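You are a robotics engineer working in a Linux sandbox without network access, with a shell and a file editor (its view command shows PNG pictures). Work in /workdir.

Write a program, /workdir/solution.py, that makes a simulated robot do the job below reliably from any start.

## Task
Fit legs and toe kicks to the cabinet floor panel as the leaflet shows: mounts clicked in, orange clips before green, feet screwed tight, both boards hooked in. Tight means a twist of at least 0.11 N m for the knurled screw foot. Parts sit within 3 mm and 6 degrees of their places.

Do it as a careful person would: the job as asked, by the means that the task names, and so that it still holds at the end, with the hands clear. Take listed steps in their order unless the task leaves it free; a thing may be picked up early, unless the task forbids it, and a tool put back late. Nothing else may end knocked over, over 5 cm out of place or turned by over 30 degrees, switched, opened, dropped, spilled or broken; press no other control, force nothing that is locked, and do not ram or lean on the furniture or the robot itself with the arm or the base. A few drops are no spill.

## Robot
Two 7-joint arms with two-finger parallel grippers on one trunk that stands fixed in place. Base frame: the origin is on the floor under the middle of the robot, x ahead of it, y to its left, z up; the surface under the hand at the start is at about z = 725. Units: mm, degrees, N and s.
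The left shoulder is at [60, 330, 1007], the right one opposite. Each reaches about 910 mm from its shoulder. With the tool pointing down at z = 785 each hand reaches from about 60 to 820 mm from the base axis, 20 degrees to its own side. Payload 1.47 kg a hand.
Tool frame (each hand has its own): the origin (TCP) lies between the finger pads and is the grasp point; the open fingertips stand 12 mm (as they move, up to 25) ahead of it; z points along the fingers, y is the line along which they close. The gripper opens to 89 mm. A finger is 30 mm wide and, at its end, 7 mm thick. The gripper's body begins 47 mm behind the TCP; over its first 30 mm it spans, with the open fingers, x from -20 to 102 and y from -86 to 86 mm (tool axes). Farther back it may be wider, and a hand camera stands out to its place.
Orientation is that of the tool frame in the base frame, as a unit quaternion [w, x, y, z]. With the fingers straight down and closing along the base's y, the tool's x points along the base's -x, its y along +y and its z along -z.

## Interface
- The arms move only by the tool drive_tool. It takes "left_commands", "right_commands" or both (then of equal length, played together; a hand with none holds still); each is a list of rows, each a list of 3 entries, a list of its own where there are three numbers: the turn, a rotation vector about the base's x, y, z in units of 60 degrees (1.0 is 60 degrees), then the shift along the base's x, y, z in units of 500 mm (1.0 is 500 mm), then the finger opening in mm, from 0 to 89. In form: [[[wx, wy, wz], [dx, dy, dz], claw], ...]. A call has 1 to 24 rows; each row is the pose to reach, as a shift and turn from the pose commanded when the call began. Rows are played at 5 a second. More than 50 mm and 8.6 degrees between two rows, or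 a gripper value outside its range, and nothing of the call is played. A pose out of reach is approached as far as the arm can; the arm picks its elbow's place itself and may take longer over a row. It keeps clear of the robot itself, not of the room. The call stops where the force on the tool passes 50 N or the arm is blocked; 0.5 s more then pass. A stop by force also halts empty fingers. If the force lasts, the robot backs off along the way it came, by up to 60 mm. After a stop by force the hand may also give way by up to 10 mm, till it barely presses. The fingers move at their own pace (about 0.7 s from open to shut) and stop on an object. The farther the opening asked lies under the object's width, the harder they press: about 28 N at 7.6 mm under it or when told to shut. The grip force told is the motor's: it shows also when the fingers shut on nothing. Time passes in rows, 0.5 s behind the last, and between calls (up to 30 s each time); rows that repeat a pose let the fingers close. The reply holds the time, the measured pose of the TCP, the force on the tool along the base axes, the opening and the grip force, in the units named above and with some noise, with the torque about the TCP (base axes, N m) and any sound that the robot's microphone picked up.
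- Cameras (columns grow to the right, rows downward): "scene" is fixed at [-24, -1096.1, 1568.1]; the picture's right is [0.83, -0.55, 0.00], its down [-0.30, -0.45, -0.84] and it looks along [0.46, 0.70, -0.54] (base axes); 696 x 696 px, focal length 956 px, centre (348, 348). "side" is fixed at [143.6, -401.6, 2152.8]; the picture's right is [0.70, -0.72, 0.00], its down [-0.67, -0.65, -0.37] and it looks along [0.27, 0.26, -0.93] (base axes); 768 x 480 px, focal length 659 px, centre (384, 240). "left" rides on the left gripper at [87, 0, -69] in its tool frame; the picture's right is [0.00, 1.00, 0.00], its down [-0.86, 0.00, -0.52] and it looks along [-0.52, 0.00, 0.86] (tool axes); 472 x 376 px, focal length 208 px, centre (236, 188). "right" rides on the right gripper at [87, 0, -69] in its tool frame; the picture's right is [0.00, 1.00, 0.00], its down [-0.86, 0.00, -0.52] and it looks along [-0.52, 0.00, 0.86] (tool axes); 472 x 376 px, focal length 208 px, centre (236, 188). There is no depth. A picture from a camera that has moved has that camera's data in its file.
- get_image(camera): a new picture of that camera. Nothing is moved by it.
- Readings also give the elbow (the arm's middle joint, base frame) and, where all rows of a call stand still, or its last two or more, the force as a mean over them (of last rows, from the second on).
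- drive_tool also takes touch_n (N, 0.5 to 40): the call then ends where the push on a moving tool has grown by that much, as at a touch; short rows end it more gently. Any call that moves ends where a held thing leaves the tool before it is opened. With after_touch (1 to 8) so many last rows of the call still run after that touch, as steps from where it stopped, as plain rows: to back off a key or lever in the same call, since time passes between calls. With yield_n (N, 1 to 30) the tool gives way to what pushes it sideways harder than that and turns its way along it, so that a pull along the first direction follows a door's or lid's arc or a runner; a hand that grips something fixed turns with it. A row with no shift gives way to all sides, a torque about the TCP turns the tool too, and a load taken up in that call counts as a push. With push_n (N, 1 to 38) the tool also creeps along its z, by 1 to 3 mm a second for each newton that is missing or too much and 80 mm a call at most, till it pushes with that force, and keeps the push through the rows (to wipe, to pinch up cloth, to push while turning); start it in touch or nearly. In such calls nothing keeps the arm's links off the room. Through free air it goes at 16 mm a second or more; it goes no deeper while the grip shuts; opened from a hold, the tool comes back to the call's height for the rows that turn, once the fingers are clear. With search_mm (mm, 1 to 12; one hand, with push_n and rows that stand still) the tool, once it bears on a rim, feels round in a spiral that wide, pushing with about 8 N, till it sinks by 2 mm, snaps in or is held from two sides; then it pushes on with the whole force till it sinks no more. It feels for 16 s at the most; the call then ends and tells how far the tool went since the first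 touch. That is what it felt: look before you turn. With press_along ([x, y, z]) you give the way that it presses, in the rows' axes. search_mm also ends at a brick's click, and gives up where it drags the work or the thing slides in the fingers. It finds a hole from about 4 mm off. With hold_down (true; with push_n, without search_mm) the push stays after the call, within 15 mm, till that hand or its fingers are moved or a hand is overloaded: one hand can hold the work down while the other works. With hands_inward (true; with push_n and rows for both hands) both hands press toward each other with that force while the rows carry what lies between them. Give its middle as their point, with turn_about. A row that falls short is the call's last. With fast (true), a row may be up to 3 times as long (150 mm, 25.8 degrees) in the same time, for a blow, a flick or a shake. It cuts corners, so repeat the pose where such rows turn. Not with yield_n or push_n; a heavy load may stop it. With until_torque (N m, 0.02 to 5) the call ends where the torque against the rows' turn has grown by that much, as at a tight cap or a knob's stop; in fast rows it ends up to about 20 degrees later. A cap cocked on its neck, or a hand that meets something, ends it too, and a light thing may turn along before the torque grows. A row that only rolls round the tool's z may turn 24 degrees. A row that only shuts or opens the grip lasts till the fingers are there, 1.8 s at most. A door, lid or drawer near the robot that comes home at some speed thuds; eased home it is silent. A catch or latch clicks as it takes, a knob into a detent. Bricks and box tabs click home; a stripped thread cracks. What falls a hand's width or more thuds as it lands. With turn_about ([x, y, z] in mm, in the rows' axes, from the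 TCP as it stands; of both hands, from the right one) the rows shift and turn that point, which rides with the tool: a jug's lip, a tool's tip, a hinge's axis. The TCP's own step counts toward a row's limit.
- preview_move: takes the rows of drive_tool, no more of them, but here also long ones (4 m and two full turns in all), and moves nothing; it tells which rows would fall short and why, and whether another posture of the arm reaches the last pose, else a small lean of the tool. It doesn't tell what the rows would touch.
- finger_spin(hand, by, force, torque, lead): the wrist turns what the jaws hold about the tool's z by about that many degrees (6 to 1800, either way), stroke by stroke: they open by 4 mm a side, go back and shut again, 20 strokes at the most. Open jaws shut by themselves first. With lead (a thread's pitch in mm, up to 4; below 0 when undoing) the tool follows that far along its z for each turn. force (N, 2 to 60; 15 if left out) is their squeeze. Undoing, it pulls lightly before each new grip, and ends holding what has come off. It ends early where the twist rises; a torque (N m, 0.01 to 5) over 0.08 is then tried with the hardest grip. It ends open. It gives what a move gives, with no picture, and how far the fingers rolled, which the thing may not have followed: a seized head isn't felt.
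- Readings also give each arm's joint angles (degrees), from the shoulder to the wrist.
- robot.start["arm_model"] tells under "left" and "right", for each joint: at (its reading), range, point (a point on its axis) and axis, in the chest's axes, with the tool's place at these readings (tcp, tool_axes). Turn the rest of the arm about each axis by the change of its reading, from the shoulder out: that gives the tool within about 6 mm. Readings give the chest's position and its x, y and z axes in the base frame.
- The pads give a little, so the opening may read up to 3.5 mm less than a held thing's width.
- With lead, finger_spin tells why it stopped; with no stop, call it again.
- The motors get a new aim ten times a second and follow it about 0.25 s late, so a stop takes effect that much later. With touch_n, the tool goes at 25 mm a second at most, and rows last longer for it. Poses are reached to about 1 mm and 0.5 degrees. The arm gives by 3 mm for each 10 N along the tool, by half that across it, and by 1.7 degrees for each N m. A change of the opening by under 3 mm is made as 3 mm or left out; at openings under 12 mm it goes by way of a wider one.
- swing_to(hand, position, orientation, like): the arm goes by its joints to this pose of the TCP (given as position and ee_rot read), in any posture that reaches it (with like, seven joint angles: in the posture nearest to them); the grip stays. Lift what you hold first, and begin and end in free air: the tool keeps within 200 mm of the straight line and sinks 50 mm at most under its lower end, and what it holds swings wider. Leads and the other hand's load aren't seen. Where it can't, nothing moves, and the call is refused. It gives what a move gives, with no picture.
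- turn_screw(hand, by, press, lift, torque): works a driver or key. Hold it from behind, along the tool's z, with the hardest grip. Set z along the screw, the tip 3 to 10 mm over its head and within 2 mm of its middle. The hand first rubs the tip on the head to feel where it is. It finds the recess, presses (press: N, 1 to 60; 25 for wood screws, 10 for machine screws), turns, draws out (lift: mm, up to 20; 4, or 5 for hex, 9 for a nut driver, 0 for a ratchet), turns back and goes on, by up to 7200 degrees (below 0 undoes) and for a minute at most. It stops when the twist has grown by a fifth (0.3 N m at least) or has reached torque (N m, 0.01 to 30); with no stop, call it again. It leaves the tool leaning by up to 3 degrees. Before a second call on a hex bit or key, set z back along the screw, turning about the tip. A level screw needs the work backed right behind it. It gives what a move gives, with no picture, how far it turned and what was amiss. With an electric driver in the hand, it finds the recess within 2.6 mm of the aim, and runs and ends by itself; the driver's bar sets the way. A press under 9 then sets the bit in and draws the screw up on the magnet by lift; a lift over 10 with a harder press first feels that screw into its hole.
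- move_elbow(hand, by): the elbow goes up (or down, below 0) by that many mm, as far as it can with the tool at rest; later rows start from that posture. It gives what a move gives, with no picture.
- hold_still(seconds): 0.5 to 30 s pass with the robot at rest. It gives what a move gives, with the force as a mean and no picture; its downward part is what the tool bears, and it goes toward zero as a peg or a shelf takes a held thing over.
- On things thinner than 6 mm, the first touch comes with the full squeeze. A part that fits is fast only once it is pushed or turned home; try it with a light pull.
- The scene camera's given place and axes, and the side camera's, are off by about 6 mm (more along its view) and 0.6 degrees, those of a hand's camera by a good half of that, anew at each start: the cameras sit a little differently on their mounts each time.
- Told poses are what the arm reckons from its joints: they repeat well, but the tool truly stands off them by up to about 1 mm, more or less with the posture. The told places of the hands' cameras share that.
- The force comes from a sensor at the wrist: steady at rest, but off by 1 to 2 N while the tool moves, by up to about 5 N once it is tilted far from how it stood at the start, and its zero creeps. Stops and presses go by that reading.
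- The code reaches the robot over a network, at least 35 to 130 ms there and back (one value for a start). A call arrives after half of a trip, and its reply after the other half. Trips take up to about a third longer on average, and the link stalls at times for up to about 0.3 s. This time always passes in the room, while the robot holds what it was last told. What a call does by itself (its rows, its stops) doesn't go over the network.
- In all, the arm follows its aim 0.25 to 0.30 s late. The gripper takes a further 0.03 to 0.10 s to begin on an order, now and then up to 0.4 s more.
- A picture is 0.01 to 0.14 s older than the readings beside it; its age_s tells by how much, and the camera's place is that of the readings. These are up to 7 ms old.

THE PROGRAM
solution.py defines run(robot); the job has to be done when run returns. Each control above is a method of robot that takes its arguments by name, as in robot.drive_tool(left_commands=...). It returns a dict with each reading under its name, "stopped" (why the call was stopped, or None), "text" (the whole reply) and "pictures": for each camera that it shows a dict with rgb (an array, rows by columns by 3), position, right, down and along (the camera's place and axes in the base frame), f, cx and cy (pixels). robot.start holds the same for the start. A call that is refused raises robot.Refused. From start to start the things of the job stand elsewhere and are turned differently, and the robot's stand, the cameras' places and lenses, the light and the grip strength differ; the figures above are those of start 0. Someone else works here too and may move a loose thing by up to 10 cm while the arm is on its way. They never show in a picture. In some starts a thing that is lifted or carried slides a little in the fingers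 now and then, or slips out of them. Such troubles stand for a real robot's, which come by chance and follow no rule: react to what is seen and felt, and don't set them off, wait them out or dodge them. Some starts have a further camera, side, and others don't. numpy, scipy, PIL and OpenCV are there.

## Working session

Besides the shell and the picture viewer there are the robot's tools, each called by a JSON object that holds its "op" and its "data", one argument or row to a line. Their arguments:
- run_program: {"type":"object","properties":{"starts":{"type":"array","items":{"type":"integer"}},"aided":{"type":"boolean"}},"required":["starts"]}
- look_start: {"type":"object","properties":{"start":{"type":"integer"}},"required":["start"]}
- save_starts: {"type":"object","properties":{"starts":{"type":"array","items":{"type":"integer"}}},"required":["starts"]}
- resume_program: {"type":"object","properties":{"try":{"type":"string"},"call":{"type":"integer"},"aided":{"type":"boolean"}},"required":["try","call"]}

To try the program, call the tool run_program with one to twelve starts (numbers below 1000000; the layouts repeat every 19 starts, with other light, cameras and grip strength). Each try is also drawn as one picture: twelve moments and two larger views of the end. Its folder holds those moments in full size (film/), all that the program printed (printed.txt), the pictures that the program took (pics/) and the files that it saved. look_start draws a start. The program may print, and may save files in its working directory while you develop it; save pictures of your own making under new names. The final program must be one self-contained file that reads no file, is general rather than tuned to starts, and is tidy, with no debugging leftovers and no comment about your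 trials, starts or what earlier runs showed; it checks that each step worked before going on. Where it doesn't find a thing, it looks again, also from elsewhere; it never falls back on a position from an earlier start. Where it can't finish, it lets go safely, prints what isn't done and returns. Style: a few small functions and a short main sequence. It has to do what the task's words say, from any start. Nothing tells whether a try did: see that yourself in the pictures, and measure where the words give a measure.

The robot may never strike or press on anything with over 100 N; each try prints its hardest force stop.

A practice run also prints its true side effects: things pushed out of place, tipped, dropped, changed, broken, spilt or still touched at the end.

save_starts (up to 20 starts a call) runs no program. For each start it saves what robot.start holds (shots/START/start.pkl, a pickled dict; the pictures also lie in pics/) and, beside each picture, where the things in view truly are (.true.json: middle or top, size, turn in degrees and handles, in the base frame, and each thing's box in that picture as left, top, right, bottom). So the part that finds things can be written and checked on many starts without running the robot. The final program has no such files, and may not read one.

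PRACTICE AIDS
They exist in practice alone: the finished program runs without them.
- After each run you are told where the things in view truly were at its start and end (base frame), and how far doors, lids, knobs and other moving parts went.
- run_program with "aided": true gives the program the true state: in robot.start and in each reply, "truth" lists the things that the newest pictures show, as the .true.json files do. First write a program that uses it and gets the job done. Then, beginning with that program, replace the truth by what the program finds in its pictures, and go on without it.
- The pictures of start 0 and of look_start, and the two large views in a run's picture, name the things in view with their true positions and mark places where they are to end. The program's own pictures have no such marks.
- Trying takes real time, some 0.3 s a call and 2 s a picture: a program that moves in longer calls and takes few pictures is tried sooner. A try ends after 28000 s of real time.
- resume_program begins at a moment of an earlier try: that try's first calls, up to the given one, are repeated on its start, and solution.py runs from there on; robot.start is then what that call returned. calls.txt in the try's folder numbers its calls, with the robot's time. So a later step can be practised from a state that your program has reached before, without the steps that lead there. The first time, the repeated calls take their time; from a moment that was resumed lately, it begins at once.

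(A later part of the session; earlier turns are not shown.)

```bash
cd /workdir && for r in 005 006 007; do echo == $r; cut -c1-230 runs/${r}_start0/printed.txt | head -40; done | head -c 14000; tail -32 runs/014_start38/log.txt | cut -c1-120
```

```text
== 005
grip t 7.8 p [466.7, 141.8, 757.2] F [-0.1, -0.2, 0.2] T [0.0, -0.03, -0.01] o 39.9 27.5 q [62.9, 23.1, -36.4, 132.4, 26.9, 31.4, -174.5] stop None {}
lifted t 10.8 p [466.6, 142.8, 899.7] F [0.0, -0.1, -0.5] T [0.01, 0.0, 0.0] o 39.9 28.0 q [66.0, 0.7, -41.4, 128.0, 0.8, 51.4, -155.7] stop None {}
touch t 19.2 p [518.4, 39.4, 770.1] F [0.0, 0.2, 0.6] T [-0.02, 0.0, 0.01] o 39.9 28.0 q [60.3, 34.1, -30.1, 110.3, 24.8, 42.1, -164.5] stop stopped in row 16 (left hand): the force on the tool changed by as much as was asked; the
push t 20.6 p [518.4, 39.4, 770.0] F [-0.6, 0.4, 2.6] T [-0.02, -0.02, 0.0] o 39.9 27.9 q [60.3, 34.2, -30.0, 110.3, 24.8, 42.1, -164.5] stop None {}
push t 22.0 p [518.5, 39.3, 770.0] F [-2.6, 1.3, 6.7] T [0.03, 0.02, 0.05] o 39.9 28.2 q [60.2, 34.2, -30.0, 110.2, 24.8, 42.1, -164.4] stop None {}
push t 23.4 p [518.4, 39.4, 769.9] F [-1.8, 0.9, 7.7] T [0.03, 0.03, 0.03] o 39.9 28.0 q [60.2, 34.1, -30.0, 110.4, 24.8, 41.9, -164.5] stop None {}
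push t 24.8 p [518.5, 39.3, 769.9] F [-3.7, 2.0, 11.7] T [0.05, 0.07, 0.07] o 39.9 28.3 q [60.2, 34.1, -29.9, 110.3, 24.8, 41.9, -164.4] stop None {}
push t 26.2 p [518.5, 39.3, 769.8] F [-4.6, 2.3, 13.7] T [0.07, 0.07, 0.08] o 39.9 27.8 q [60.2, 34.2, -29.9, 110.3, 24.8, 41.9, -164.4] stop None {}
push t 27.6 p [518.6, 39.2, 769.8] F [-6.5, 3.3, 17.8] T [0.11, 0.12, 0.08] o 39.9 28.2 q [60.1, 34.2, -29.9, 110.3, 24.8, 41.9, -164.3] stop None {}
relax t 29.1 p [517.9, 39.9, 770.1] F [0.8, -0.2, 0.4] T [-0.02, -0.04, 0.01] o 39.9 28.3 q [60.0, 33.9, -29.7, 110.5, 24.4, 41.9, -164.3] stop None {}
pull t 32.1 p [518.2, 38.2, 777.2] F [-0.2, 0.1, -0.3] T [-0.02, -0.04, 0.0] o 39.9 27.8 q [60.2, 33.2, -30.0, 110.2, 23.7, 42.8, -163.7] stop None {}
grip t 40.2 p [709.2, 157.6, 793.1] F [-0.1, 0.1, 0.3] T [-0.03, -0.02, -0.01] o 30.0 27.9 q [37.6, 58.4, -38.5, 67.6, 35.5, 65.5, -119.1] stop None {}
lifted t 43.5 p [708.5, 157.5, 897.9] F [-0.3, -0.1, -0.8] T [0.01, -0.05, 0.01] o 30.0 27.6 q [37.1, 52.1, -41.4, 60.9, 32.2, 77.4, -116.8] stop None {}
touch t 51.5 p [518.4, 39.4, 814.7] F [0.0, 0.0, 0.4] T [0.02, -0.03, 0.0] o 30.0 28.4 q [75.4, 35.5, -48.6, 108.7, 34.0, 51.5, -80.4] stop stopped in row 17 (left hand): the force on the tool changed by as much as was asked; the 
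search t 68.7 p [519.0, 40.3, 814.2] F [-6.1, -5.0, 9.3] T [-0.3, 0.31, -0.2] o 30.0 27.8 q [72.3, 33.7, -45.2, 109.2, 32.2, 50.0, -77.8] stop None {'the left tool went since the first touch': [0.3, 1.0, -0.3]}
push t 70.6 p [519.9, 39.8, 809.9] F [-13.6, -2.2, 27.4] T [-0.06, 0.48, -0.18] o 30.0 27.9 q [71.7, 34.2, -44.4, 109.1, 32.3, 49.4, -78.6] stop None {'heard': 'snap'}
relax t 72.1 p [520.8, 43.4, 810.1] F [-0.6, -3.8, 0.0] T [-0.23, 0.01, -0.08] o 30.0 27.6 q [71.8, 33.8, -44.6, 109.6, 31.7, 49.1, -78.1] stop None {}
pull t 74.1 p [521.3, 47.3, 813.2] F [-0.9, 1.6, -0.1] T [0.05, 0.04, -0.11] o 30.0 27.8 q [71.8, 33.4, -44.9, 109.7, 30.9, 49.5, -78.1] stop stopped in row 7 (left hand): the force on the tool changed by as much as was asked; the
grip t 87.9 p [445.6, -313.5, 751.6] F [0.0, 0.2, 0.4] T [-0.03, 0.0, 0.0] o 39.9 27.8 q [19.0, 11.3, -15.4, 146.4, 7.8, 22.9, -54.1] stop None {}
lifted t 90.9 p [445.9, -313.1, 899.4] F [0.0, 0.2, 0.2] T [-0.03, 0.0, -0.01] o 39.9 28.0 q [19.4, -11.2, -16.5, 140.3, -4.1, 50.5, -45.2] stop None {}
touch t 96.5 p [518.0, 39.6, 867.6] F [0.1, 0.3, 1.0] T [-0.03, 0.01, -0.01] o 39.9 27.4 q [40.8, 28.4, -2.4, 95.2, 1.6, 56.6, 38.0] stop stopped in row 3 (right hand): the force on the tool changed by as much as was asked; the co
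search t 106.8 p [522.9, 41.5, 849.2] F [0.0, 0.3, 1.1] T [-0.04, 0.03, 0.0] o 39.9 27.8 q [40.2, 30.9, -1.9, 94.4, 1.7, 55.2, 37.9] stop stopped in row 6 (right hand): it sank and bears again, or is held from two sides; the comma
grip t 117.8 p [432.4, -451.6, 768.8] F [-0.1, 0.2, 0.3] T [-0.02, -0.02, 0.01] o 49.0 28.1 q [8.0, 9.4, -24.9, 145.4, 8.7, 26.1, -114.3] stop None {}
lifted t 120.8 p [431.9, -451.0, 900.1] F [-0.1, 0.3, -0.1] T [-0.04, -0.01, 0.01] o 49.0 28.1 q [8.3, -11.1, -25.8, 139.4, -6.2, 50.6, -103.2] stop None {}
touch t 127.8 p [517.3, 39.7, 885.1] F [-0.2, 0.2, 0.7] T [-0.02, -0.02, 0.0] o 49.0 27.9 q [38.5, 26.9, 0.6, 94.7, -0.4, 58.4, -50.8] stop stopped in row 6 (right hand): the force on the tool changed by as much as was asked; the 
spin t 149.8 p [516.5, 39.0, 881.3] F [-0.4, 0.2, 0.4] T [-0.03, -0.05, 0.01] o 0.0 14.5 q [40.8, 27.1, -2.2, 95.0, 1.0, 58.0, 3.9] stop the grip shut on nothing {'heard': 'thud', 'fingers rolled': 240.0, 'strokes': 2}
spin t 151.9 p [516.4, 39.0, 881.3] F [-0.4, 0.2, 0.4] T [-0.02, -0.05, 0.01] o 0.0 14.3 q [40.8, 27.1, -2.2, 95.0, 1.0, 58.0, 3.9] stop the jaws are shut, and hold nothing {'fingers rolled': 0.0, 'strokes': 0}
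spin t 154.2 p [516.4, 39.0, 881.3] F [-0.4, 0.3, 0.5] T [-0.05, -0.06, 0.01] o 0.0 14.8 q [40.8, 27.1, -2.2, 95.0, 1.0, 58.0, 3.9] stop the jaws are shut, and hold nothing {'fingers rolled': 0.0, 'strokes': 0}
== 006
start t 19.2 p [518.5, 39.0, 770.1] F [0.0, 0.2, 0.6] T [-0.02, 0.0, 0.01] o 39.9 28.3 q [60.3, 34.1, -30.1, 110.3, 24.8, 42.1, -164.5] stop stopped in row 16 (left hand): the force on the tool changed by as much as was asked; the
[('black leg mount', [520.0, 40.0, 753.0], [738.0, 768.0], 0)]
push10 t 21.5 p [518.5, 39.0, 769.9] F [-2.0, 0.9, 10.0] T [0.05, 0.06, 0.03] o 39.9 27.8 q [60.2, 34.0, -29.9, 110.5, 24.8, 41.7, -164.5] stop  {}
push18 t 23.7 p [518.3, 39.1, 769.6] F [-0.3, 0.9, 16.8] T [0.04, 0.01, 0.0] o 39.9 28.0 q [60.2, 33.7, -29.7, 111.1, 24.9, 40.7, -164.5] stop  {}
push22 t 25.9 p [517.8, 39.5, 768.9] F [-1.6, 1.7, 21.9] T [0.04, 0.05, -0.02] o 39.9 28.0 q [60.0, 34.0, -29.6, 110.7, 24.6, 41.3, -164.3] stop  {'heard': 'snap'}
[('black leg mount', [520.0, 40.0, 752.0], [737.0, 767.0], 0)]
push26 t 28.2 p [517.9, 39.5, 768.9] F [0.2, 0.7, 25.1] T [0.1, 0.06, -0.01] o 39.9 28.0 q [59.9, 34.0, -29.5, 110.7, 24.6, 41.3, -164.3] stop  {}
push30 t 30.4 p [518.0, 39.5, 768.7] F [-2.0, 0.5, 31.0] T [0.09, 0.16, -0.01] o 39.9 27.5 q [59.5, 34.1, -29.2, 110.4, 24.6, 41.6, -164.4] stop  {}
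push34 t 32.6 p [518.0, 39.4, 768.6] F [-2.8, 1.7, 35.6] T [0.18, 0.27, -0.03] o 39.9 28.0 q [59.5, 34.1, -29.3, 110.3, 24.5, 41.7, -164.3] stop  {}
push38 t 34.8 p [517.9, 39.4, 768.5] F [1.7, -0.1, 35.5] T [0.18, 0.13, -0.03] o 39.9 28.4 q [59.5, 34.0, -29.1, 110.6, 24.4, 41.3, -164.2] stop  {}
[('black leg mount', [520.0, 40.0, 752.0], [737.0, 767.0], 0)]
open t 36.7 p [517.5, 39.7, 768.5] F [-0.1, 0.1, 0.1] T [-0.01, -0.02, 0.0] o 55.9 0.0 q [59.2, 33.7, -28.7, 110.7, 23.8, 41.3, -163.7] stop  {}
up t 38.5 p [508.5, 44.5, 772.6] F [-0.2, 0.3, 0.1] T [-0.05, -0.03, 0.0] o 55.9 0.1 q [59.6, 32.2, -29.0, 112.1, 22.4, 42.4, -162.8] stop  {}
[('black leg mount', [519.0, 41.0, 752.0], [737.0, 767.0], 0)]
== 007
push t 22.2 p [518.3, 39.2, 768.7] F [-0.2, 0.8, 25.6] T [0.01, 0.03, -0.04] o 39.9 28.2 q [59.7, 34.3, -29.5, 110.0, 24.6, 42.2, -164.2] stop  {'heard': 'snap'}
time_s: 22.2
left_position: [518.3, 39.2, 768.7]
left_ee_rot: [-0.002, 0.001, 1.0, 0.001]
left_wrist_force: [-0.2, 0.8, 25.6]
left_mean force: [-2.94, 2.14, 22.06]
left_wrist_torque: [0.01, 0.03, -0.04]
left_opening: 39.9
left_grip_force: 28.2
left_joint angles: [59.7, 34.3, -29.5, 110.0, 24.6, 42.2, -164.2]
left_elbow: [184.9, 167.9, 1223.0]
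right_position: [449.5, -349.8, 999.6]
right_ee_rot: [0.0, 0.0, 1.0, 0.0]
right_wrist_force: [-0.1, 0.1, 0.1]
right_mean force: [-0.1, -0.04, 0.15]
right_wrist_torque: [-0.01, -0.02, 0.0]
right_opening: 88.9
right_grip_force: 0.1
right_joint angles: [36.4, -20.3, -34.8, 128.1, -12.2, 69.2, -172.3]
right_elbow: [28.2, -390.9, 1296.8]
left joints allow a turn about the tool's z of: [60.0, -360.0]
chest position: [-0.3, 0.1, 1007.1]
chest axes: [[1.0, 0.0, 0.0004], [0.0, 1.0, 0.0], [-0.0004, 0.0, 1.0]]
heard: snap
still t 23.7 p [518.3, 39.2, 768.7] F [-0.1, 0.8, 25.7] T [0.0, 0.07, -0.03] o 39.9 27.5 q [59.7, 34.3, -29.5, 110.0, 24.6, 42.3, -164.3] stop  {}
relax t 26.7 p [515.1, 40.8, 768.7] F [0.4, 0.0, 0.4] T [-0.04, -0.01, 0.0] o 39.9 27.6 q [59.6, 33.7, -29.2, 110.8, 24.2, 42.0, -163.7] stop  {}
still t 28.3 p [515.1, 40.8, 768.7] F [0.3, 0.2, 0.2] T [-0.04, 0.03, 0.01] o 39.9 28.3 q [59.6, 33.7, -29.2, 110.8, 24.2, 42.0, -163.7] stop  {}
open t 29.3 p [515.1, 40.8, 768.7] F [0.1, 0.0, 0.2] T [0.0, 0.01, 0.0] o 55.9 0.1 q [59.6, 33.7, -29.2, 110.8, 24.2, 42.0, -163.7] stop  {}
up10 t 31.1 p [515.1, 40.8, 778.2] F [-0.1, 0.0, -0.1] T [-0.01, -0.02, 0.0] o 55.9 0.1 q [59.8, 32.5, -29.6, 110.8, 23.2, 43.0, -163.1] stop  {}
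[('black leg mount', [517.0, 41.0, 752.0], [737.0, 767.0], 0, -180.0)]
grip t 39.1 p [709.3, 156.4, 795.2] F [-0.5, 0.0, 0.1] T [0.01, 0.0, 0.0] o 30.0 27.9 q [37.2, 57.8, -37.5, 67.8, 34.7, 65.1, -118.6] stop  {}
lifted t 42.1 p [709.2, 156.7, 899.9] F [-0.1, 0.2, -0.9] T [-0.04, -0.01, 0.0] o 30.0 28.0 q [36.6, 51.7, -40.5, 60.8, 31.6, 77.2, -116.3] stop  {}
pre t 46.0 p [518.2, 38.8, 845.0] F [-0.1, 0.2, -0.9] T [-0.04, -0.02, 0.0] o 30.0 27.8 q [76.5, 32.1, -50.1, 107.9, 30.0, 54.2, -77.5] stop  {}
touch t 47.8 p [518.0, 39.1, 837.5] F [0.1, 0.1, 0.0] T [-0.01, -0.05, 0.01] o 30.0 28.3 q [76.0, 32.6, -49.4, 108.3, 30.6, 53.2, -77.8] stop stopped in row 6 (left hand): the force on the tool changed by as much as was asked; the
[('square cabinet leg', [519.0, 41.0, 815.0], [767.0, 862.0], 0, 180.0), ('black leg mount', [517.0, 41.0, 752.0], [737.0, 767.0], 0, -180.0)]
push6 t 50.0 p [518.3, 39.0, 837.5] F [-2.0, 1.0, 5.8] T [0.05, 0.04, 0.02] o 30.0 27.8 q [75.8, 32.6, -49.3, 108.2, 30.5, 53.3, -77.8] stop  {}
push10 t 52.2 p [518.4, 38.9, 837.4] F [-2.0, 0.9, 8.7] T [0.07, 0.0, 0.02] o 30.0 27.9 q [75.9, 32.6, -49.2, 108.4, 30.5, 52.9, -77.8] stop  {}
push14 t 54.5 p [518.4, 39.0, 837.3] F [-1.1, 1.1, 12.9] T [0.14, -0.13, 0.02] o 30.0 28.0 q [75.8, 32.3, -49.1, 108.7, 30.5, 52.5, -78.1] stop  {}
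push18 t 56.7 p [518.4, 38.8, 837.1] F [-2.0, 1.1, 17.8] T [0.19, -0.16, 0.02] o 30.0 27.5 q [75.9, 32.2, -49.0, 108.9, 30.5, 52.1, -78.1] stop  {}
push22 t 58.9 p [518.5, 38.8, 837.0] F [-1.8, 1.0, 20.7] T [0.18, -0.16, -0.03] o 30.0 27.7 q [75.9, 32.1, -48.9, 109.1, 30.5, 51.8, -78.2] stop  {}
  61   82.8 calibrate [  4.11   3.38 -10.37   0.2    0.32   0.17   1.54   2.78   6.    -0.42   0.16  -0.35  -4.21  -6.86
  61   82.8 find long board [(0.88, 582.0, 331.0), (0.51, 582.0, 335.0), (0.49, 611.0, -424.0)]
  61   82.8 find short board [(0.84, 638.0, -424.0), (0.47, 638.0, -424.0), (0.29, 681.0, -429.0)]
  61   82.8 find leg [(0.94, 711.0, 158.0), (0.92, 726.0, 229.0), (0.89, 564.0, 415.0), (0.83, 502.0, 386.0), (0.23, 854
  61   82.8 find mount [(0.92, 468.0, 143.0), (0.9, 625.0, 250.0), (0.85, 442.0, 254.0), (0.83, 539.0, 152.0), (0.48, 50
  61   82.8 find foot [(0.75, 559.0, -500.0), (0.73, 545.0, -340.0), (0.67, 665.0, -268.0), (0.55, 434.0, -449.0), (0.52
  61   82.8 find orange clip [(0.99, 761.0, -139.0), (0.96, 447.0, -312.0), (0.68, 761.0, -139.0), (0.66, 447.0, -312.0)
  61   82.8 find green clip [(0.95, 672.0, -530.0), (0.93, 835.0, -364.0), (0.7, 672.0, -530.0), (0.68, 835.0, -364.0)]
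  61   82.8 find leaflet [(0.47, 816.0, -94.0), (0.42, 816.0, -73.0), (0.37, 817.0, -51.0)]
  61   82.8 find stand [(0.48, 487.0, 60.0), (0.46, 487.0, -159.0), (0.46, 486.0, -45.0), (0.36, 453.0, 60.0)]
  61   82.8 body panel [589.5 -49.9 725.   -0.    0. ] [590. -50. 734.]
  61   82.8 body leaflet [815.6 -94.4 725.   -1.6  30. ] [896. -97. 863.]
  61   82.8 body next bay [589.5 455.1 725.    0.    0. ] [590. 530. 762.]
  61   82.8 body long board [581.8 331.3 729.9 179.4   0. ] [582. 323. 780.]
  61   82.8 body short board [ 637.5 -424.4  728.9   -1.5    0. ] [ 638. -416.  779.]
  61   82.8 body leg [710.9 157.6 725.   62.6   0. ] [711. 158. 772.]
  61   82.8 body leg [726.3 228.7 725.   60.2   0. ] [726. 229. 772.]
  61   82.8 body leg [564.3 415.5 725.   44.3   0. ] [564. 415. 772.]
  61   82.8 body leg [502.3 385.8 725.    7.7   0. ] [502. 386. 772.]
  61   82.8 body mount [468.1 143.1 725.    0.3   0. ] [468. 143. 740.]
  61   82.8 body mount [624.8 249.8 725.   33.8   0. ] [625. 250. 740.]
  61   82.8 body mount [442.4 253.7 725.   -3.2   0. ] [442. 254. 740.]
  61   82.8 body mount [538.9 151.6 725.    0.2   0. ] [539. 152. 740.]
  61   82.8 body foot [ 559.1 -500.4  725.    -0.     0. ] [ 559. -500.  744.]
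  61   82.8 body foot [ 544.8 -339.8  725.    -0.     0. ] [ 545. -340.  744.]
  61   82.8 body foot [ 664.9 -267.7  725.     0.     0. ] [ 665. -268.  744.]
  61   82.8 body foot [ 433.7 -449.2  725.    -0.     0. ] [ 434. -449.  744.]
  61   82.8 body orange clip [ 761.4 -139.2  725.   -89.8    0. ] [ 761. -151.  732.]
  61   82.8 body orange clip [ 447.3 -312.4  725.  -129.4    0. ] [ 440. -322.  732.]
  61   82.8 body green clip [ 672.  -529.5  725.   155.9    0. ] [ 661. -525.  732.]
  61   82.8 body green clip [ 835.4 -363.7  725.   153.     0. ] [ 824. -358.  732.]
  61   82.8 end real 154 cpu 41
```

```bash
cd /workdir && sed -n '/^def run/,$p' runs/006_start0/solution.py; sed -n '/^def run/,$p' runs/007_start0/solution.py | head -20; cut -c1-200 runs/008_start0/printed.txt | head -40; cut -c1-200 runs/009_start0/printed.txt | grep -v '^left\|^right\|^chest' | head -40
```

```text
def run(robot):
    b=Bot(robot)
    h='left';b.open[h]=0
    def T():
        r=b.shot(h); print([(t['name'],t['centre'],t['foot_top_z'],t['tilt']) for t in r['truth'] if abs(t['centre'][1]-40)<30])
    b.show(h,'start');T()
    for f in(10,18,22,26,30,34,38):
        b.rel(h,hold=7,push_n=f,yield_n=2);b.show(h,f'push{f}')
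        if b.last.get('heard'): T()
    T()
    b.rel(h,o=56);b.show(h,'open')
    b.rel(h,(0,0,30),n=2);b.show(h,'up');T()
    b.save()
def run(robot):
    b=Bot(robot)
    h='left';b.open[h]=0
    P=np.array([517.9,39.5])
    def T():
        r=b.shot(h); print([(t['name'],t['centre'],t['foot_top_z'],t['tilt'],t['yaw']) for t in r['truth'] if abs(t['centre'][1]-40)<30])
    def grab(h,xy,z,R,o):
        b.go(h,[*xy,900],R,o=o,hold=1); b.go(h,[*xy,z+15],R);b.go(h,[*xy,z],R,hold=1); b.rel(h,o=0); b.show(h,'grip')
        b.rel(h,(0,0,900-z),n=4); b.call('hold_still',seconds=1); b.show(h,'lifted')
    b.rel(h,hold=11,push_n=26,yield_n=2);b.show(h,f'push');print(b.last['text'])
    b.call('hold_still',seconds=1);b.show(h,'still')
    b.rel(h,hold=11,push_n=1,yield_n=1);b.show(h,f'relax')
    b.call('hold_still',seconds=1);b.show(h,'still')
    b.rel(h,o=56);b.show(h,'open')
    b.rel(h,(0,0,10),n=2);b.show(h,'up10');b.rel(h,(0,0,110),n=3);T()
    grab(h,[709.4,156.7],795,Rz(62.5)@DOWN,55)
    b.go(h,[*P,900],Rz(90)@DOWN);b.go(h,[*P,845],Rz(90)@DOWN,hold=1);b.go(h,[*P,845],Rz(90)@DOWN,hold=1);b.show(h,'pre')
    b.rel(h,(0,0,-40),n=20,touch_n=4);b.show(h,'touch');T()
    for f in(6,10,14,18,22,26):
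        b.rel(h,hold=7,push_n=f,yield_n=2);b.show(h,f'push{f}')
grip t 77.3 p [446.7, -312.9, 752.2] F [0.0, 0.3, 0.4] T [-0.04, 0.01, 0.0] o 39.9 27.7 q [19.1, 11.4, -15.4, 146.2, 7.6, 23.0, -54.0] stop  {}
pre t 83.1 p [516.4, 40.1, 874.6] F [-0.1, 0.2, 0.1] T [-0.02, -0.01, 0.0] o 39.9 27.5 q [41.4, 27.6, -2.8, 95.4, 1.5, 57.0, 38.0] stop  {}
[(' leg', [517.0, 41.0, 793.0], [745.0, 840.0], 0, -180.0), ('clip', [505.0, 40.0, 854.0], [847.0, 861.0], 0, -90.0), ('ount', [517.0, 41.0, 752.0], [737.0, 767.0], 0, -180.0)]
touch t 88.5 p [516.8, 40.6, 794.4] F [-0.1, 0.2, 0.9] T [-0.06, 0.01, 0.01] o 39.9 27.9 q [41.0, 34.5, -2.3, 98.6, 1.8, 46.8, 37.9] stop stopped in row 24 (right hand): the force on the tool changed 
[(' leg', [517.0, 41.0, 793.0], [745.0, 840.0], 0, 180.0), ('clip', [505.0, 41.0, 774.0], [767.0, 781.0], 0, -90.0), ('ount', [517.0, 41.0, 752.0], [737.0, 767.0], 0, -180.0)]
push6 t 90.8 p [516.9, 40.7, 794.4] F [-1.0, -0.2, 6.4] T [-0.1, 0.11, -0.01] o 39.9 27.3 q [41.0, 34.6, -2.3, 98.6, 1.8, 46.8, 37.8] stop  {}
push12 t 93.0 p [516.9, 40.7, 794.3] F [-1.2, -1.2, 12.0] T [-0.21, 0.24, 0.02] o 39.9 27.6 q [41.0, 34.6, -2.3, 98.6, 1.8, 46.8, 37.8] stop  {}
push20 t 95.2 p [516.9, 40.7, 794.3] F [-1.5, -0.4, 19.4] T [-0.21, 0.29, 0.0] o 39.9 27.6 q [41.0, 34.5, -2.3, 98.7, 1.7, 46.6, 37.9] stop  {}
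swing t 97.4 p [516.6, 40.6, 798.9] F [0.0, 0.3, 0.3] T [-0.04, 0.0, -0.01] o 60.0 0.1 q [41.0, 34.0, -2.3, 98.7, 1.6, 47.2, 37.9] stop  {}
[(' leg', [517.0, 41.0, 793.0], [745.0, 840.0], 0, -180.0), ('clip', [505.0, 41.0, 774.0], [767.0, 781.0], 0, -90.0), ('ount', [517.0, 41.0, 752.0], [737.0, 767.0], 0, -180.0)]
grip t 107.8 p [432.6, -451.3, 769.4] F [-0.1, 0.2, 0.4] T [-0.02, -0.02, 0.01] o 49.0 27.3 q [7.3, 9.3, -24.3, 145.2, 8.8, 26.5, -114.5] stop  {}
pre t 114.3 p [515.6, 40.5, 889.1] F [-0.1, 0.5, -0.2] T [-0.07, -0.01, 0.0] o 49.0 27.2 q [38.7, 26.7, 0.7, 94.2, -1.0, 59.4, -50.0] stop  {}
[(' leg', [517.0, 41.0, 793.0], [745.0, 840.0], 0, -180.0), ('clip', [505.0, 41.0, 774.0], [767.0, 781.0], 0, -90.0), ('ount', [517.0, 41.0, 752.0], [737.0, 767.0], 0, -180.0), ('foot', [516.0, 41.0, 
touch t 117.3 p [516.0, 40.5, 876.9] F [-0.1, 0.3, 0.9] T [-0.02, -0.01, -0.01] o 49.0 27.8 q [38.6, 27.5, 0.9, 95.0, -1.1, 57.7, -50.0] stop stopped in row 11 (right hand): the force on the tool chan
[(' leg', [516.0, 41.0, 793.0], [745.0, 840.0], 0, -180.0), ('clip', [504.0, 40.0, 774.0], [767.0, 781.0], 0, -89.0), ('ount', [517.0, 41.0, 752.0], [737.0, 767.0], 0, -180.0), ('foot', [516.0, 41.0, 
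spin t 136.7 p [517.2, 41.1, 875.0] F [-0.2, 0.3, 0.2] T [-0.04, -0.03, 0.0] o 71.4 0.1 q [54.3, 29.2, -18.5, 94.4, 10.5, 58.4, 122.3] stop  {'fingers rolled': 360.0, 'strokes': 3}
[(' leg', [517.0, 41.0, 793.0], [745.0, 840.0], 0, -180.0), ('clip', [504.0, 41.0, 774.0], [767.0, 781.0], 0, -90.0), ('ount', [517.0, 41.0, 752.0], [737.0, 767.0], 0, -180.0), ('foot', [517.0, 41.0, 
spin t 164.8 p [516.3, 41.1, 873.2] F [-0.3, 0.6, 0.4] T [-0.07, -0.04, 0.0] o 71.8 0.1 q [53.8, 28.7, -17.7, 95.4, 10.0, 57.3, 122.8] stop  {'fingers rolled': 360.0, 'strokes': 3}
[(' leg', [516.0, 41.0, 793.0], [745.0, 840.0], 0, -180.0), ('clip', [504.0, 41.0, 774.0], [767.0, 781.0], 0, -90.0), ('ount', [517.0, 41.0, 752.0], [737.0, 767.0], 0, -180.0), ('foot', [516.0, 41.0, 
spin t 192.9 p [516.6, 40.4, 871.8] F [-0.5, 0.5, 0.7] T [-0.06, -0.06, 0.01] o 73.0 0.1 q [53.7, 28.8, -17.7, 95.5, 10.4, 57.1, 122.9] stop  {'fingers rolled': 360.0, 'strokes': 3}
[(' leg', [517.0, 41.0, 793.0], [745.0, 840.0], 0, 179.0), ('clip', [504.0, 41.0, 774.0], [767.0, 781.0], 0, -90.0), ('ount', [517.0, 41.0, 752.0], [737.0, 767.0], 0, -180.0), ('foot', [517.0, 41.0, 8
spin t 221.0 p [516.7, 40.4, 870.8] F [-0.7, 0.2, 0.7] T [-0.03, -0.09, 0.01] o 73.0 0.1 q [53.3, 28.8, -17.3, 95.6, 10.4, 56.9, 122.8] stop  {'fingers rolled': 360.0, 'strokes': 3}
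[(' leg', [517.0, 41.0, 793.0], [745.0, 840.0], 0, 179.0), ('clip', [504.0, 41.0, 774.0], [767.0, 781.0], 0, -90.0), ('ount', [517.0, 41.0, 752.0], [737.0, 767.0], 0, -180.0), ('foot', [517.0, 41.0, 8
spin t 249.1 p [516.6, 40.5, 869.9] F [-0.8, 0.1, 0.9] T [0.0, -0.11, 0.01] o 73.0 0.0 q [53.3, 28.6, -17.1, 96.2, 10.1, 56.2, 123.3] stop  {'fingers rolled': 360.0, 'strokes': 3}
[(' leg', [517.0, 41.0, 793.0], [745.0, 840.0], 0, 179.0), ('clip', [504.0, 41.0, 774.0], [767.0, 781.0], 0, -90.0), ('ount', [517.0, 41.0, 752.0], [737.0, 767.0], 0, -180.0), ('foot', [517.0, 41.0, 8
spin t 286.2 p [515.7, 40.5, 868.7] F [-0.9, 0.3, 1.1] T [-0.04, -0.12, 0.01] o 72.6 0.1 q [47.3, 28.0, -10.0, 96.2, 6.3, 55.9, 67.7] stop the twist at the wrist rose to the torque asked for {'fingers
[(' leg', [517.0, 41.0, 793.0], [745.0, 840.0], 0, -178.0), ('clip', [504.0, 41.0, 774.0], [767.0, 781.0], 0, -90.0), ('ount', [517.0, 41.0, 752.0], [737.0, 767.0], 0, -180.0), ('foot', [517.0, 41.0, 
time_s: 286.2
left_position: [450.0, 299.9, 999.7]
left_ee_rot: [0.001, 0.0, 1.0, 0.001]
left_wrist_force: [0.1, 0.2, -0.3]
left_mean force: [0.16, 0.14, -0.27]
left_wrist_torque: [-0.04, 0.0, 0.0]
left_opening: 55.1
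left_grip_force: 0.0
left_joint angles: [70.1, -31.6, -54.7, 127.0, -26.5, 74.2, -152.5]
left_elbow: [56.9, 464.0, 1272.9]
right_position: [515.7, 40.5, 868.7]
right_ee_rot: [-0.005, 0.959, -0.282, -0.002]
right_wrist_force: [-0.9, 0.3, 1.1]
s 1.4 250.3 yaw 89.4 [516.3, 40.5, 869.5] [-0.8, 0.2, 0.8] [-0.03, -0.11, 0.0] 73.0 None None
time_s: 250.3
back 5.8 253.6 yaw -110.4 [516.2, 39.9, 868.7] [-0.6, 0.1, 0.0] [-0.02, -0.08, 0.01] 60.0 None None
grip 8.4 255.1 yaw -110.4 [517.2, 40.6, 870.0] [0.1, -0.2, 3.3] [-0.09, -0.27, 0.02] 49.0 None None
turn 13.4 257.3 yaw 89.4 [515.6, 41.5, 869.2] [-0.8, 0.8, 3.8] [-0.02, -0.02, 0.02] 49.0 None None
back 18.0 260.5 yaw -110.1 [516.1, 40.5, 868.6] [-1.1, 0.2, 0.8] [-0.02, -0.13, 0.01] 60.0 None None
[(' leg', [517.0, 41.0, 793.0], [745.0, 840.0], 0, 179.0), ('clip', [504.0, 41.0, 774.0], [767.0, 781.0], 0, -90.0), ('ount', [517.0, 41.0, 752.0], [737.0, 767.0], 0, -180.0), ('foot', [517.0, 41.0, 8
grip 21.8 262.1 yaw -110.4 [516.8, 40.3, 868.9] [-0.8, 0.1, 0.9] [0.0, -0.11, 0.01] 49.0 None None
turn 26.5 264.3 yaw 149.5 [516.0, 40.7, 868.3] [-1.4, 0.8, 1.1] [0.02, 0.02, 0.02] 49.0 None None
step 29.8 265.8 yaw 143.6 [516.4, 40.5, 868.3] [-0.9, 0.7, 1.0] [-0.06, -0.09, 0.02] 49.0 None None
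step 32.6 267.2 yaw 137.5 [516.4, 40.5, 868.2] [-2.0, 1.0, 1.4] [0.04, 0.0, 0.03] 49.0 None None
step 35.1 268.7 yaw 131.7 [516.4, 40.6, 868.2] [-1.1, 0.3, 0.9] [0.0, -0.1, 0.02] 49.0 None None
step 37.6 270.1 yaw 125.6 [516.5, 40.6, 868.1] [-1.0, 0.6, 1.1] [-0.04, -0.11, 0.03] 49.0 None None
[(' leg', [517.0, 41.0, 793.0], [745.0, 840.0], 1, 179.0), ('clip', [504.0, 41.0, 774.0], [767.0, 781.0], 0, -90.0), ('ount', [517.0, 41.0, 752.0], [737.0, 767.0], 0, -180.0), ('foot', [517.0, 40.0, 8
step 41.4 271.6 yaw 119.9 [516.6, 40.6, 868.1] [-2.0, 1.1, 0.9] [0.05, -0.03, 0.04] 49.0 None None
step 43.8 273.0 yaw 113.5 [516.6, 40.5, 868.1] [-1.3, 0.8, 0.9] [0.0, -0.08, 0.02] 49.0 None None
step 46.4 274.4 yaw 107.8 [516.6, 40.6, 868.0] [-1.3, 0.9, 1.0] [0.04, -0.02, 0.03] 49.0 None None
step 48.9 275.9 yaw 101.4 [516.4, 40.7, 868.0] [-1.0, 0.5, 1.0] [-0.02, -0.1, 0.02] 49.0 None None
[(' leg', [517.0, 41.0, 793.0], [745.0, 840.0], 1, 179.0), ('clip', [504.0, 41.0, 774.0], [767.0, 781.0], 0, -90.0), ('ount', [517.0, 41.0, 752.0], [737.0, 767.0], 0, -180.0), ('foot', [516.0, 40.0, 8
step 52.2 277.4 yaw 95.5 [516.5, 40.7, 868.0] [-0.8, 0.4, 1.0] [-0.01, -0.11, 0.02] 49.0 None None
step 54.7 278.8 yaw 89.7 [516.7, 40.8, 867.9] [-1.6, 1.0, 1.0] [0.05, 0.01, 0.03] 49.0 None None
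step 57.9 280.2 yaw 83.7 [516.8, 40.6, 867.9] [-1.3, 1.0, 1.1] [0.03, -0.04, 0.02] 49.0 None None
step 60.2 281.6 yaw 77.7 [516.3, 41.1, 867.9] [-1.6, 1.0, 0.9] [0.04, 0.0, 0.03] 49.0 None None
[(' leg', [516.0, 41.0, 793.0], [745.0, 840.0], 0, 179.0), ('clip', [504.0, 41.0, 774.0], [767.0, 781.0], 0, -90.0), ('ount', [517.0, 41.0, 752.0], [737.0, 767.0], 0, -180.0), ('foot', [516.0, 40.0, 8
step 63.6 283.1 yaw 71.8 [516.5, 40.8, 867.8] [-1.8, 1.2, 0.9] [0.08, 0.03, 0.03] 49.0 None None
step 66.0 284.5 yaw 65.5 [516.7, 40.9, 867.8] [-1.8, 1.0, 1.1] [0.06, 0.01, 0.05] 49.0 None None
step 68.2 285.9 yaw 59.8 [516.7, 40.7, 867.8] [-0.9, 1.1, 0.9] [0.03, -0.09, 0.1] 49.0 None None
step 70.9 287.5 yaw 53.7 [516.3, 41.3, 867.7] [-1.5, 1.2, 1.0] [0.04, 0.01, 0.14] 49.0 None None
[(' leg', [516.0, 41.0, 793.0], [745.0, 840.0], 0, 179.0), ('clip', [504.0, 41.0, 774.0], [767.0, 781.0], 0, -90.0), ('ount', [517.0, 41.0, 752.0], [737.0, 767.0], 0, -180.0), ('foot', [516.0, 41.0, 8
```

```bash
cd /workdir && sed -n '/^def run/,$p' runs/008_start0/solution.py | head -40; cut -c1-170 runs/007_start0/printed.txt | tail -14; tail -12 runs/009_start0/printed.txt | cut -c1-160
```

```text
def run(robot):
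    b=Bot(robot)
    P=np.array([515.2,40.5])
    def T():
        r=b.shot(h); print([(t['name'][-4:],t['centre'],t['foot_top_z'],t['tilt'],t['yaw']) for t in r['truth'] if abs(t['centre'][1]-40)<30])
    def grab(h,xy,z,R,o):
        b.go(h,[*xy,900],R,o=o,hold=1); b.go(h,[*xy,z+15],R);b.go(h,[*xy,z],R,hold=1); b.rel(h,o=0); b.show(h,'grip')
        b.rel(h,(0,0,900-z),n=4)
    def reset(dz):
        p,R=b.pose(h)
        b.call('swing_to',hand=h,position=list(p+[0,0,dz]),orientation=b.last[h+'_ee_rot'],like=b.last[h+'_joint angles']);b.show(h,'swing')
    b.go('left',[450,300,1000],DOWN)
    h='right'
    grab(h,[446.3,-313.5],752,Rz(-129)@DOWN,60)
    P1=P+[0.7,0]
    b.go(h,[*P1,900],Rz(-180)@DOWN);b.go(h,[*P1,875],Rz(-180)@DOWN,hold=1);b.go(h,[*P1,875],Rz(-180)@DOWN,hold=1);b.show(h,'pre');T()
    b.rel(h,(0,0,-90),n=24,touch_n=3);b.show(h,'touch');T()
    if b.pose(h)[0][2]>830:
        b.rel(h,hold=7,push_n=8,search_mm=3);b.show(h,'search');T()
        b.rel(h,(0,0,-60),n=24,touch_n=3);b.show(h,'touch');T()
    for f in(6,12,20):
        b.rel(h,hold=7,push_n=f,yield_n=2);b.show(h,f'push{f}')
        if b.last.get('heard'): T();break
    b.rel(h,o=60);reset(5);b.rel(h,(0,0,100),n=4);T()
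    b.go(h,[450,-300,900],Rz(-90)@DOWN)
    grab(h,[432.4,-451.4],769,Rz(-90)@DOWN,66)
    b.go(h,[*P,920],Rz(-90)@DOWN);b.go(h,[*P,890],Rz(-90)@DOWN,hold=1);b.go(h,[*P,890],Rz(-90)@DOWN,hold=1);b.show(h,'pre');T()
    b.rel(h,(0,0,-30),n=20,touch_n=3);b.show(h,'touch');T()
    for i in range(6):
        b.call('finger_spin',hand=h,by=360,torque=0.16,lead=2.);b.show(h,'spin');T()
        if b.last['stopped']: print(b.last['text']);break
    b.save()
[('square cabinet leg', [517.0, 41.0, 793.0], [745.0, 840.0], 0, -180.0), ('orange kick clip', [508.0, 40.0, 856.0], [848.0, 863.0], 0, -90.0), ('black leg mount', [517.0
touch t 87.2 p [518.5, 40.1, 848.3] F [0.0, 0.1, 0.8] T [-0.02, 0.02, 0.0] o 39.9 27.1 q [41.1, 30.0, -2.6, 96.1, 1.5, 54.1, 38.2] stop stopped in row 9 (right hand): the
[('square cabinet leg', [517.0, 41.0, 793.0], [745.0, 840.0], 0, -180.0), ('orange kick clip', [507.0, 40.0, 827.0], [819.0, 836.0], 2, -90.0), ('black leg mount', [517.0
push6 t 89.5 p [518.9, 40.4, 848.1] F [-0.6, -0.3, 6.1] T [-0.02, 0.15, 0.0] o 39.9 27.5 q [41.0, 30.0, -2.5, 96.2, 1.6, 53.9, 38.1] stop  {}
push10 t 91.7 p [519.1, 40.7, 848.1] F [-1.1, -0.3, 10.0] T [-0.08, 0.19, 0.01] o 39.9 27.3 q [40.9, 30.0, -2.4, 96.2, 1.6, 53.8, 38.0] stop  {}
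push14 t 93.9 p [519.2, 41.0, 848.0] F [-1.4, -0.3, 13.9] T [-0.09, 0.26, 0.01] o 39.9 27.4 q [40.9, 30.0, -2.4, 96.3, 1.6, 53.6, 38.0] stop  {}
relax t 96.9 p [517.3, 39.2, 848.7] F [0.0, 0.3, 0.5] T [-0.06, 0.01, 0.0] o 39.9 27.1 q [41.4, 28.5, -2.7, 98.9, 0.8, 51.1, 38.5] stop  {}
[('square cabinet leg', [517.0, 41.0, 793.0], [745.0, 840.0], 0, -180.0), ('orange kick clip', [507.0, 39.0, 827.0], [820.0, 834.0], 0, -90.0), ('black leg mount', [517.0
grip t 108.0 p [432.5, -451.5, 769.6] F [0.0, 0.2, 0.4] T [0.0, 0.02, 0.0] o 49.0 27.8 q [9.5, 9.3, -26.3, 145.5, 9.8, 26.2, -115.2] stop  {}
lifted t 111.1 p [432.2, -450.9, 900.1] F [0.1, 0.4, -0.2] T [-0.06, 0.01, 0.0] o 49.0 27.5 q [13.1, -11.7, -30.6, 139.5, -7.4, 50.6, -102.1] stop  {}
pre t 116.1 p [518.2, 40.0, 890.2] F [0.0, 0.3, -0.1] T [-0.04, 0.01, 0.0] o 49.0 27.8 q [40.6, 26.9, -2.0, 93.7, 0.8, 59.6, -51.4] stop  {}
[('square cabinet leg', [517.0, 41.0, 793.0], [745.0, 840.0], 0, -180.0), ('orange kick clip', [507.0, 39.0, 827.0], [820.0, 834.0], 0, -90.0), ('black leg mount', [517.0
touch t 119.0 p [517.8, 40.3, 878.8] F [-0.3, 0.5, 0.9] T [-0.01, -0.02, 0.0] o 49.0 27.3 q [40.5, 27.6, -1.8, 94.6, 0.7, 57.9, -51.3] stop stopped in row 11 (right hand)
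[('square cabinet leg', [517.0, 41.0, 793.0], [745.0, 840.0], 0, -180.0), ('orange kick clip', [507.0, 39.0, 827.0], [820.0, 834.0], 0, -90.0), ('black leg mount', [517.0
step 48.9 275.9 yaw 101.4 [516.4, 40.7, 868.0] [-1.0, 0.5, 1.0] [-0.02, -0.1, 0.02] 49.0 None None
[(' leg', [517.0, 41.0, 793.0], [745.0, 840.0], 1, 179.0), ('clip', [504.0, 41.0, 774.0], [767.0, 781.0], 0, -90.0), ('ount', [517.0, 41.0, 752.0], [737.0, 767.
step 52.2 277.4 yaw 95.5 [516.5, 40.7, 868.0] [-0.8, 0.4, 1.0] [-0.01, -0.11, 0.02] 49.0 None None
step 54.7 278.8 yaw 89.7 [516.7, 40.8, 867.9] [-1.6, 1.0, 1.0] [0.05, 0.01, 0.03] 49.0 None None
step 57.9 280.2 yaw 83.7 [516.8, 40.6, 867.9] [-1.3, 1.0, 1.1] [0.03, -0.04, 0.02] 49.0 None None
step 60.2 281.6 yaw 77.7 [516.3, 41.1, 867.9] [-1.6, 1.0, 0.9] [0.04, 0.0, 0.03] 49.0 None None
[(' leg', [516.0, 41.0, 793.0], [745.0, 840.0], 0, 179.0), ('clip', [504.0, 41.0, 774.0], [767.0, 781.0], 0, -90.0), ('ount', [517.0, 41.0, 752.0], [737.0, 767.
step 63.6 283.1 yaw 71.8 [516.5, 40.8, 867.8] [-1.8, 1.2, 0.9] [0.08, 0.03, 0.03] 49.0 None None
step 66.0 284.5 yaw 65.5 [516.7, 40.9, 867.8] [-1.8, 1.0, 1.1] [0.06, 0.01, 0.05] 49.0 None None
step 68.2 285.9 yaw 59.8 [516.7, 40.7, 867.8] [-0.9, 1.1, 0.9] [0.03, -0.09, 0.1] 49.0 None None
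step 70.9 287.5 yaw 53.7 [516.3, 41.3, 867.7] [-1.5, 1.2, 1.0] [0.04, 0.01, 0.14] 49.0 None None
[(' leg', [516.0, 41.0, 793.0], [745.0, 840.0], 0, 179.0), ('clip', [504.0, 41.0, 774.0], [767.0, 781.0], 0, -90.0), ('ount', [517.0, 41.0, 752.0], [737.0, 767.
```

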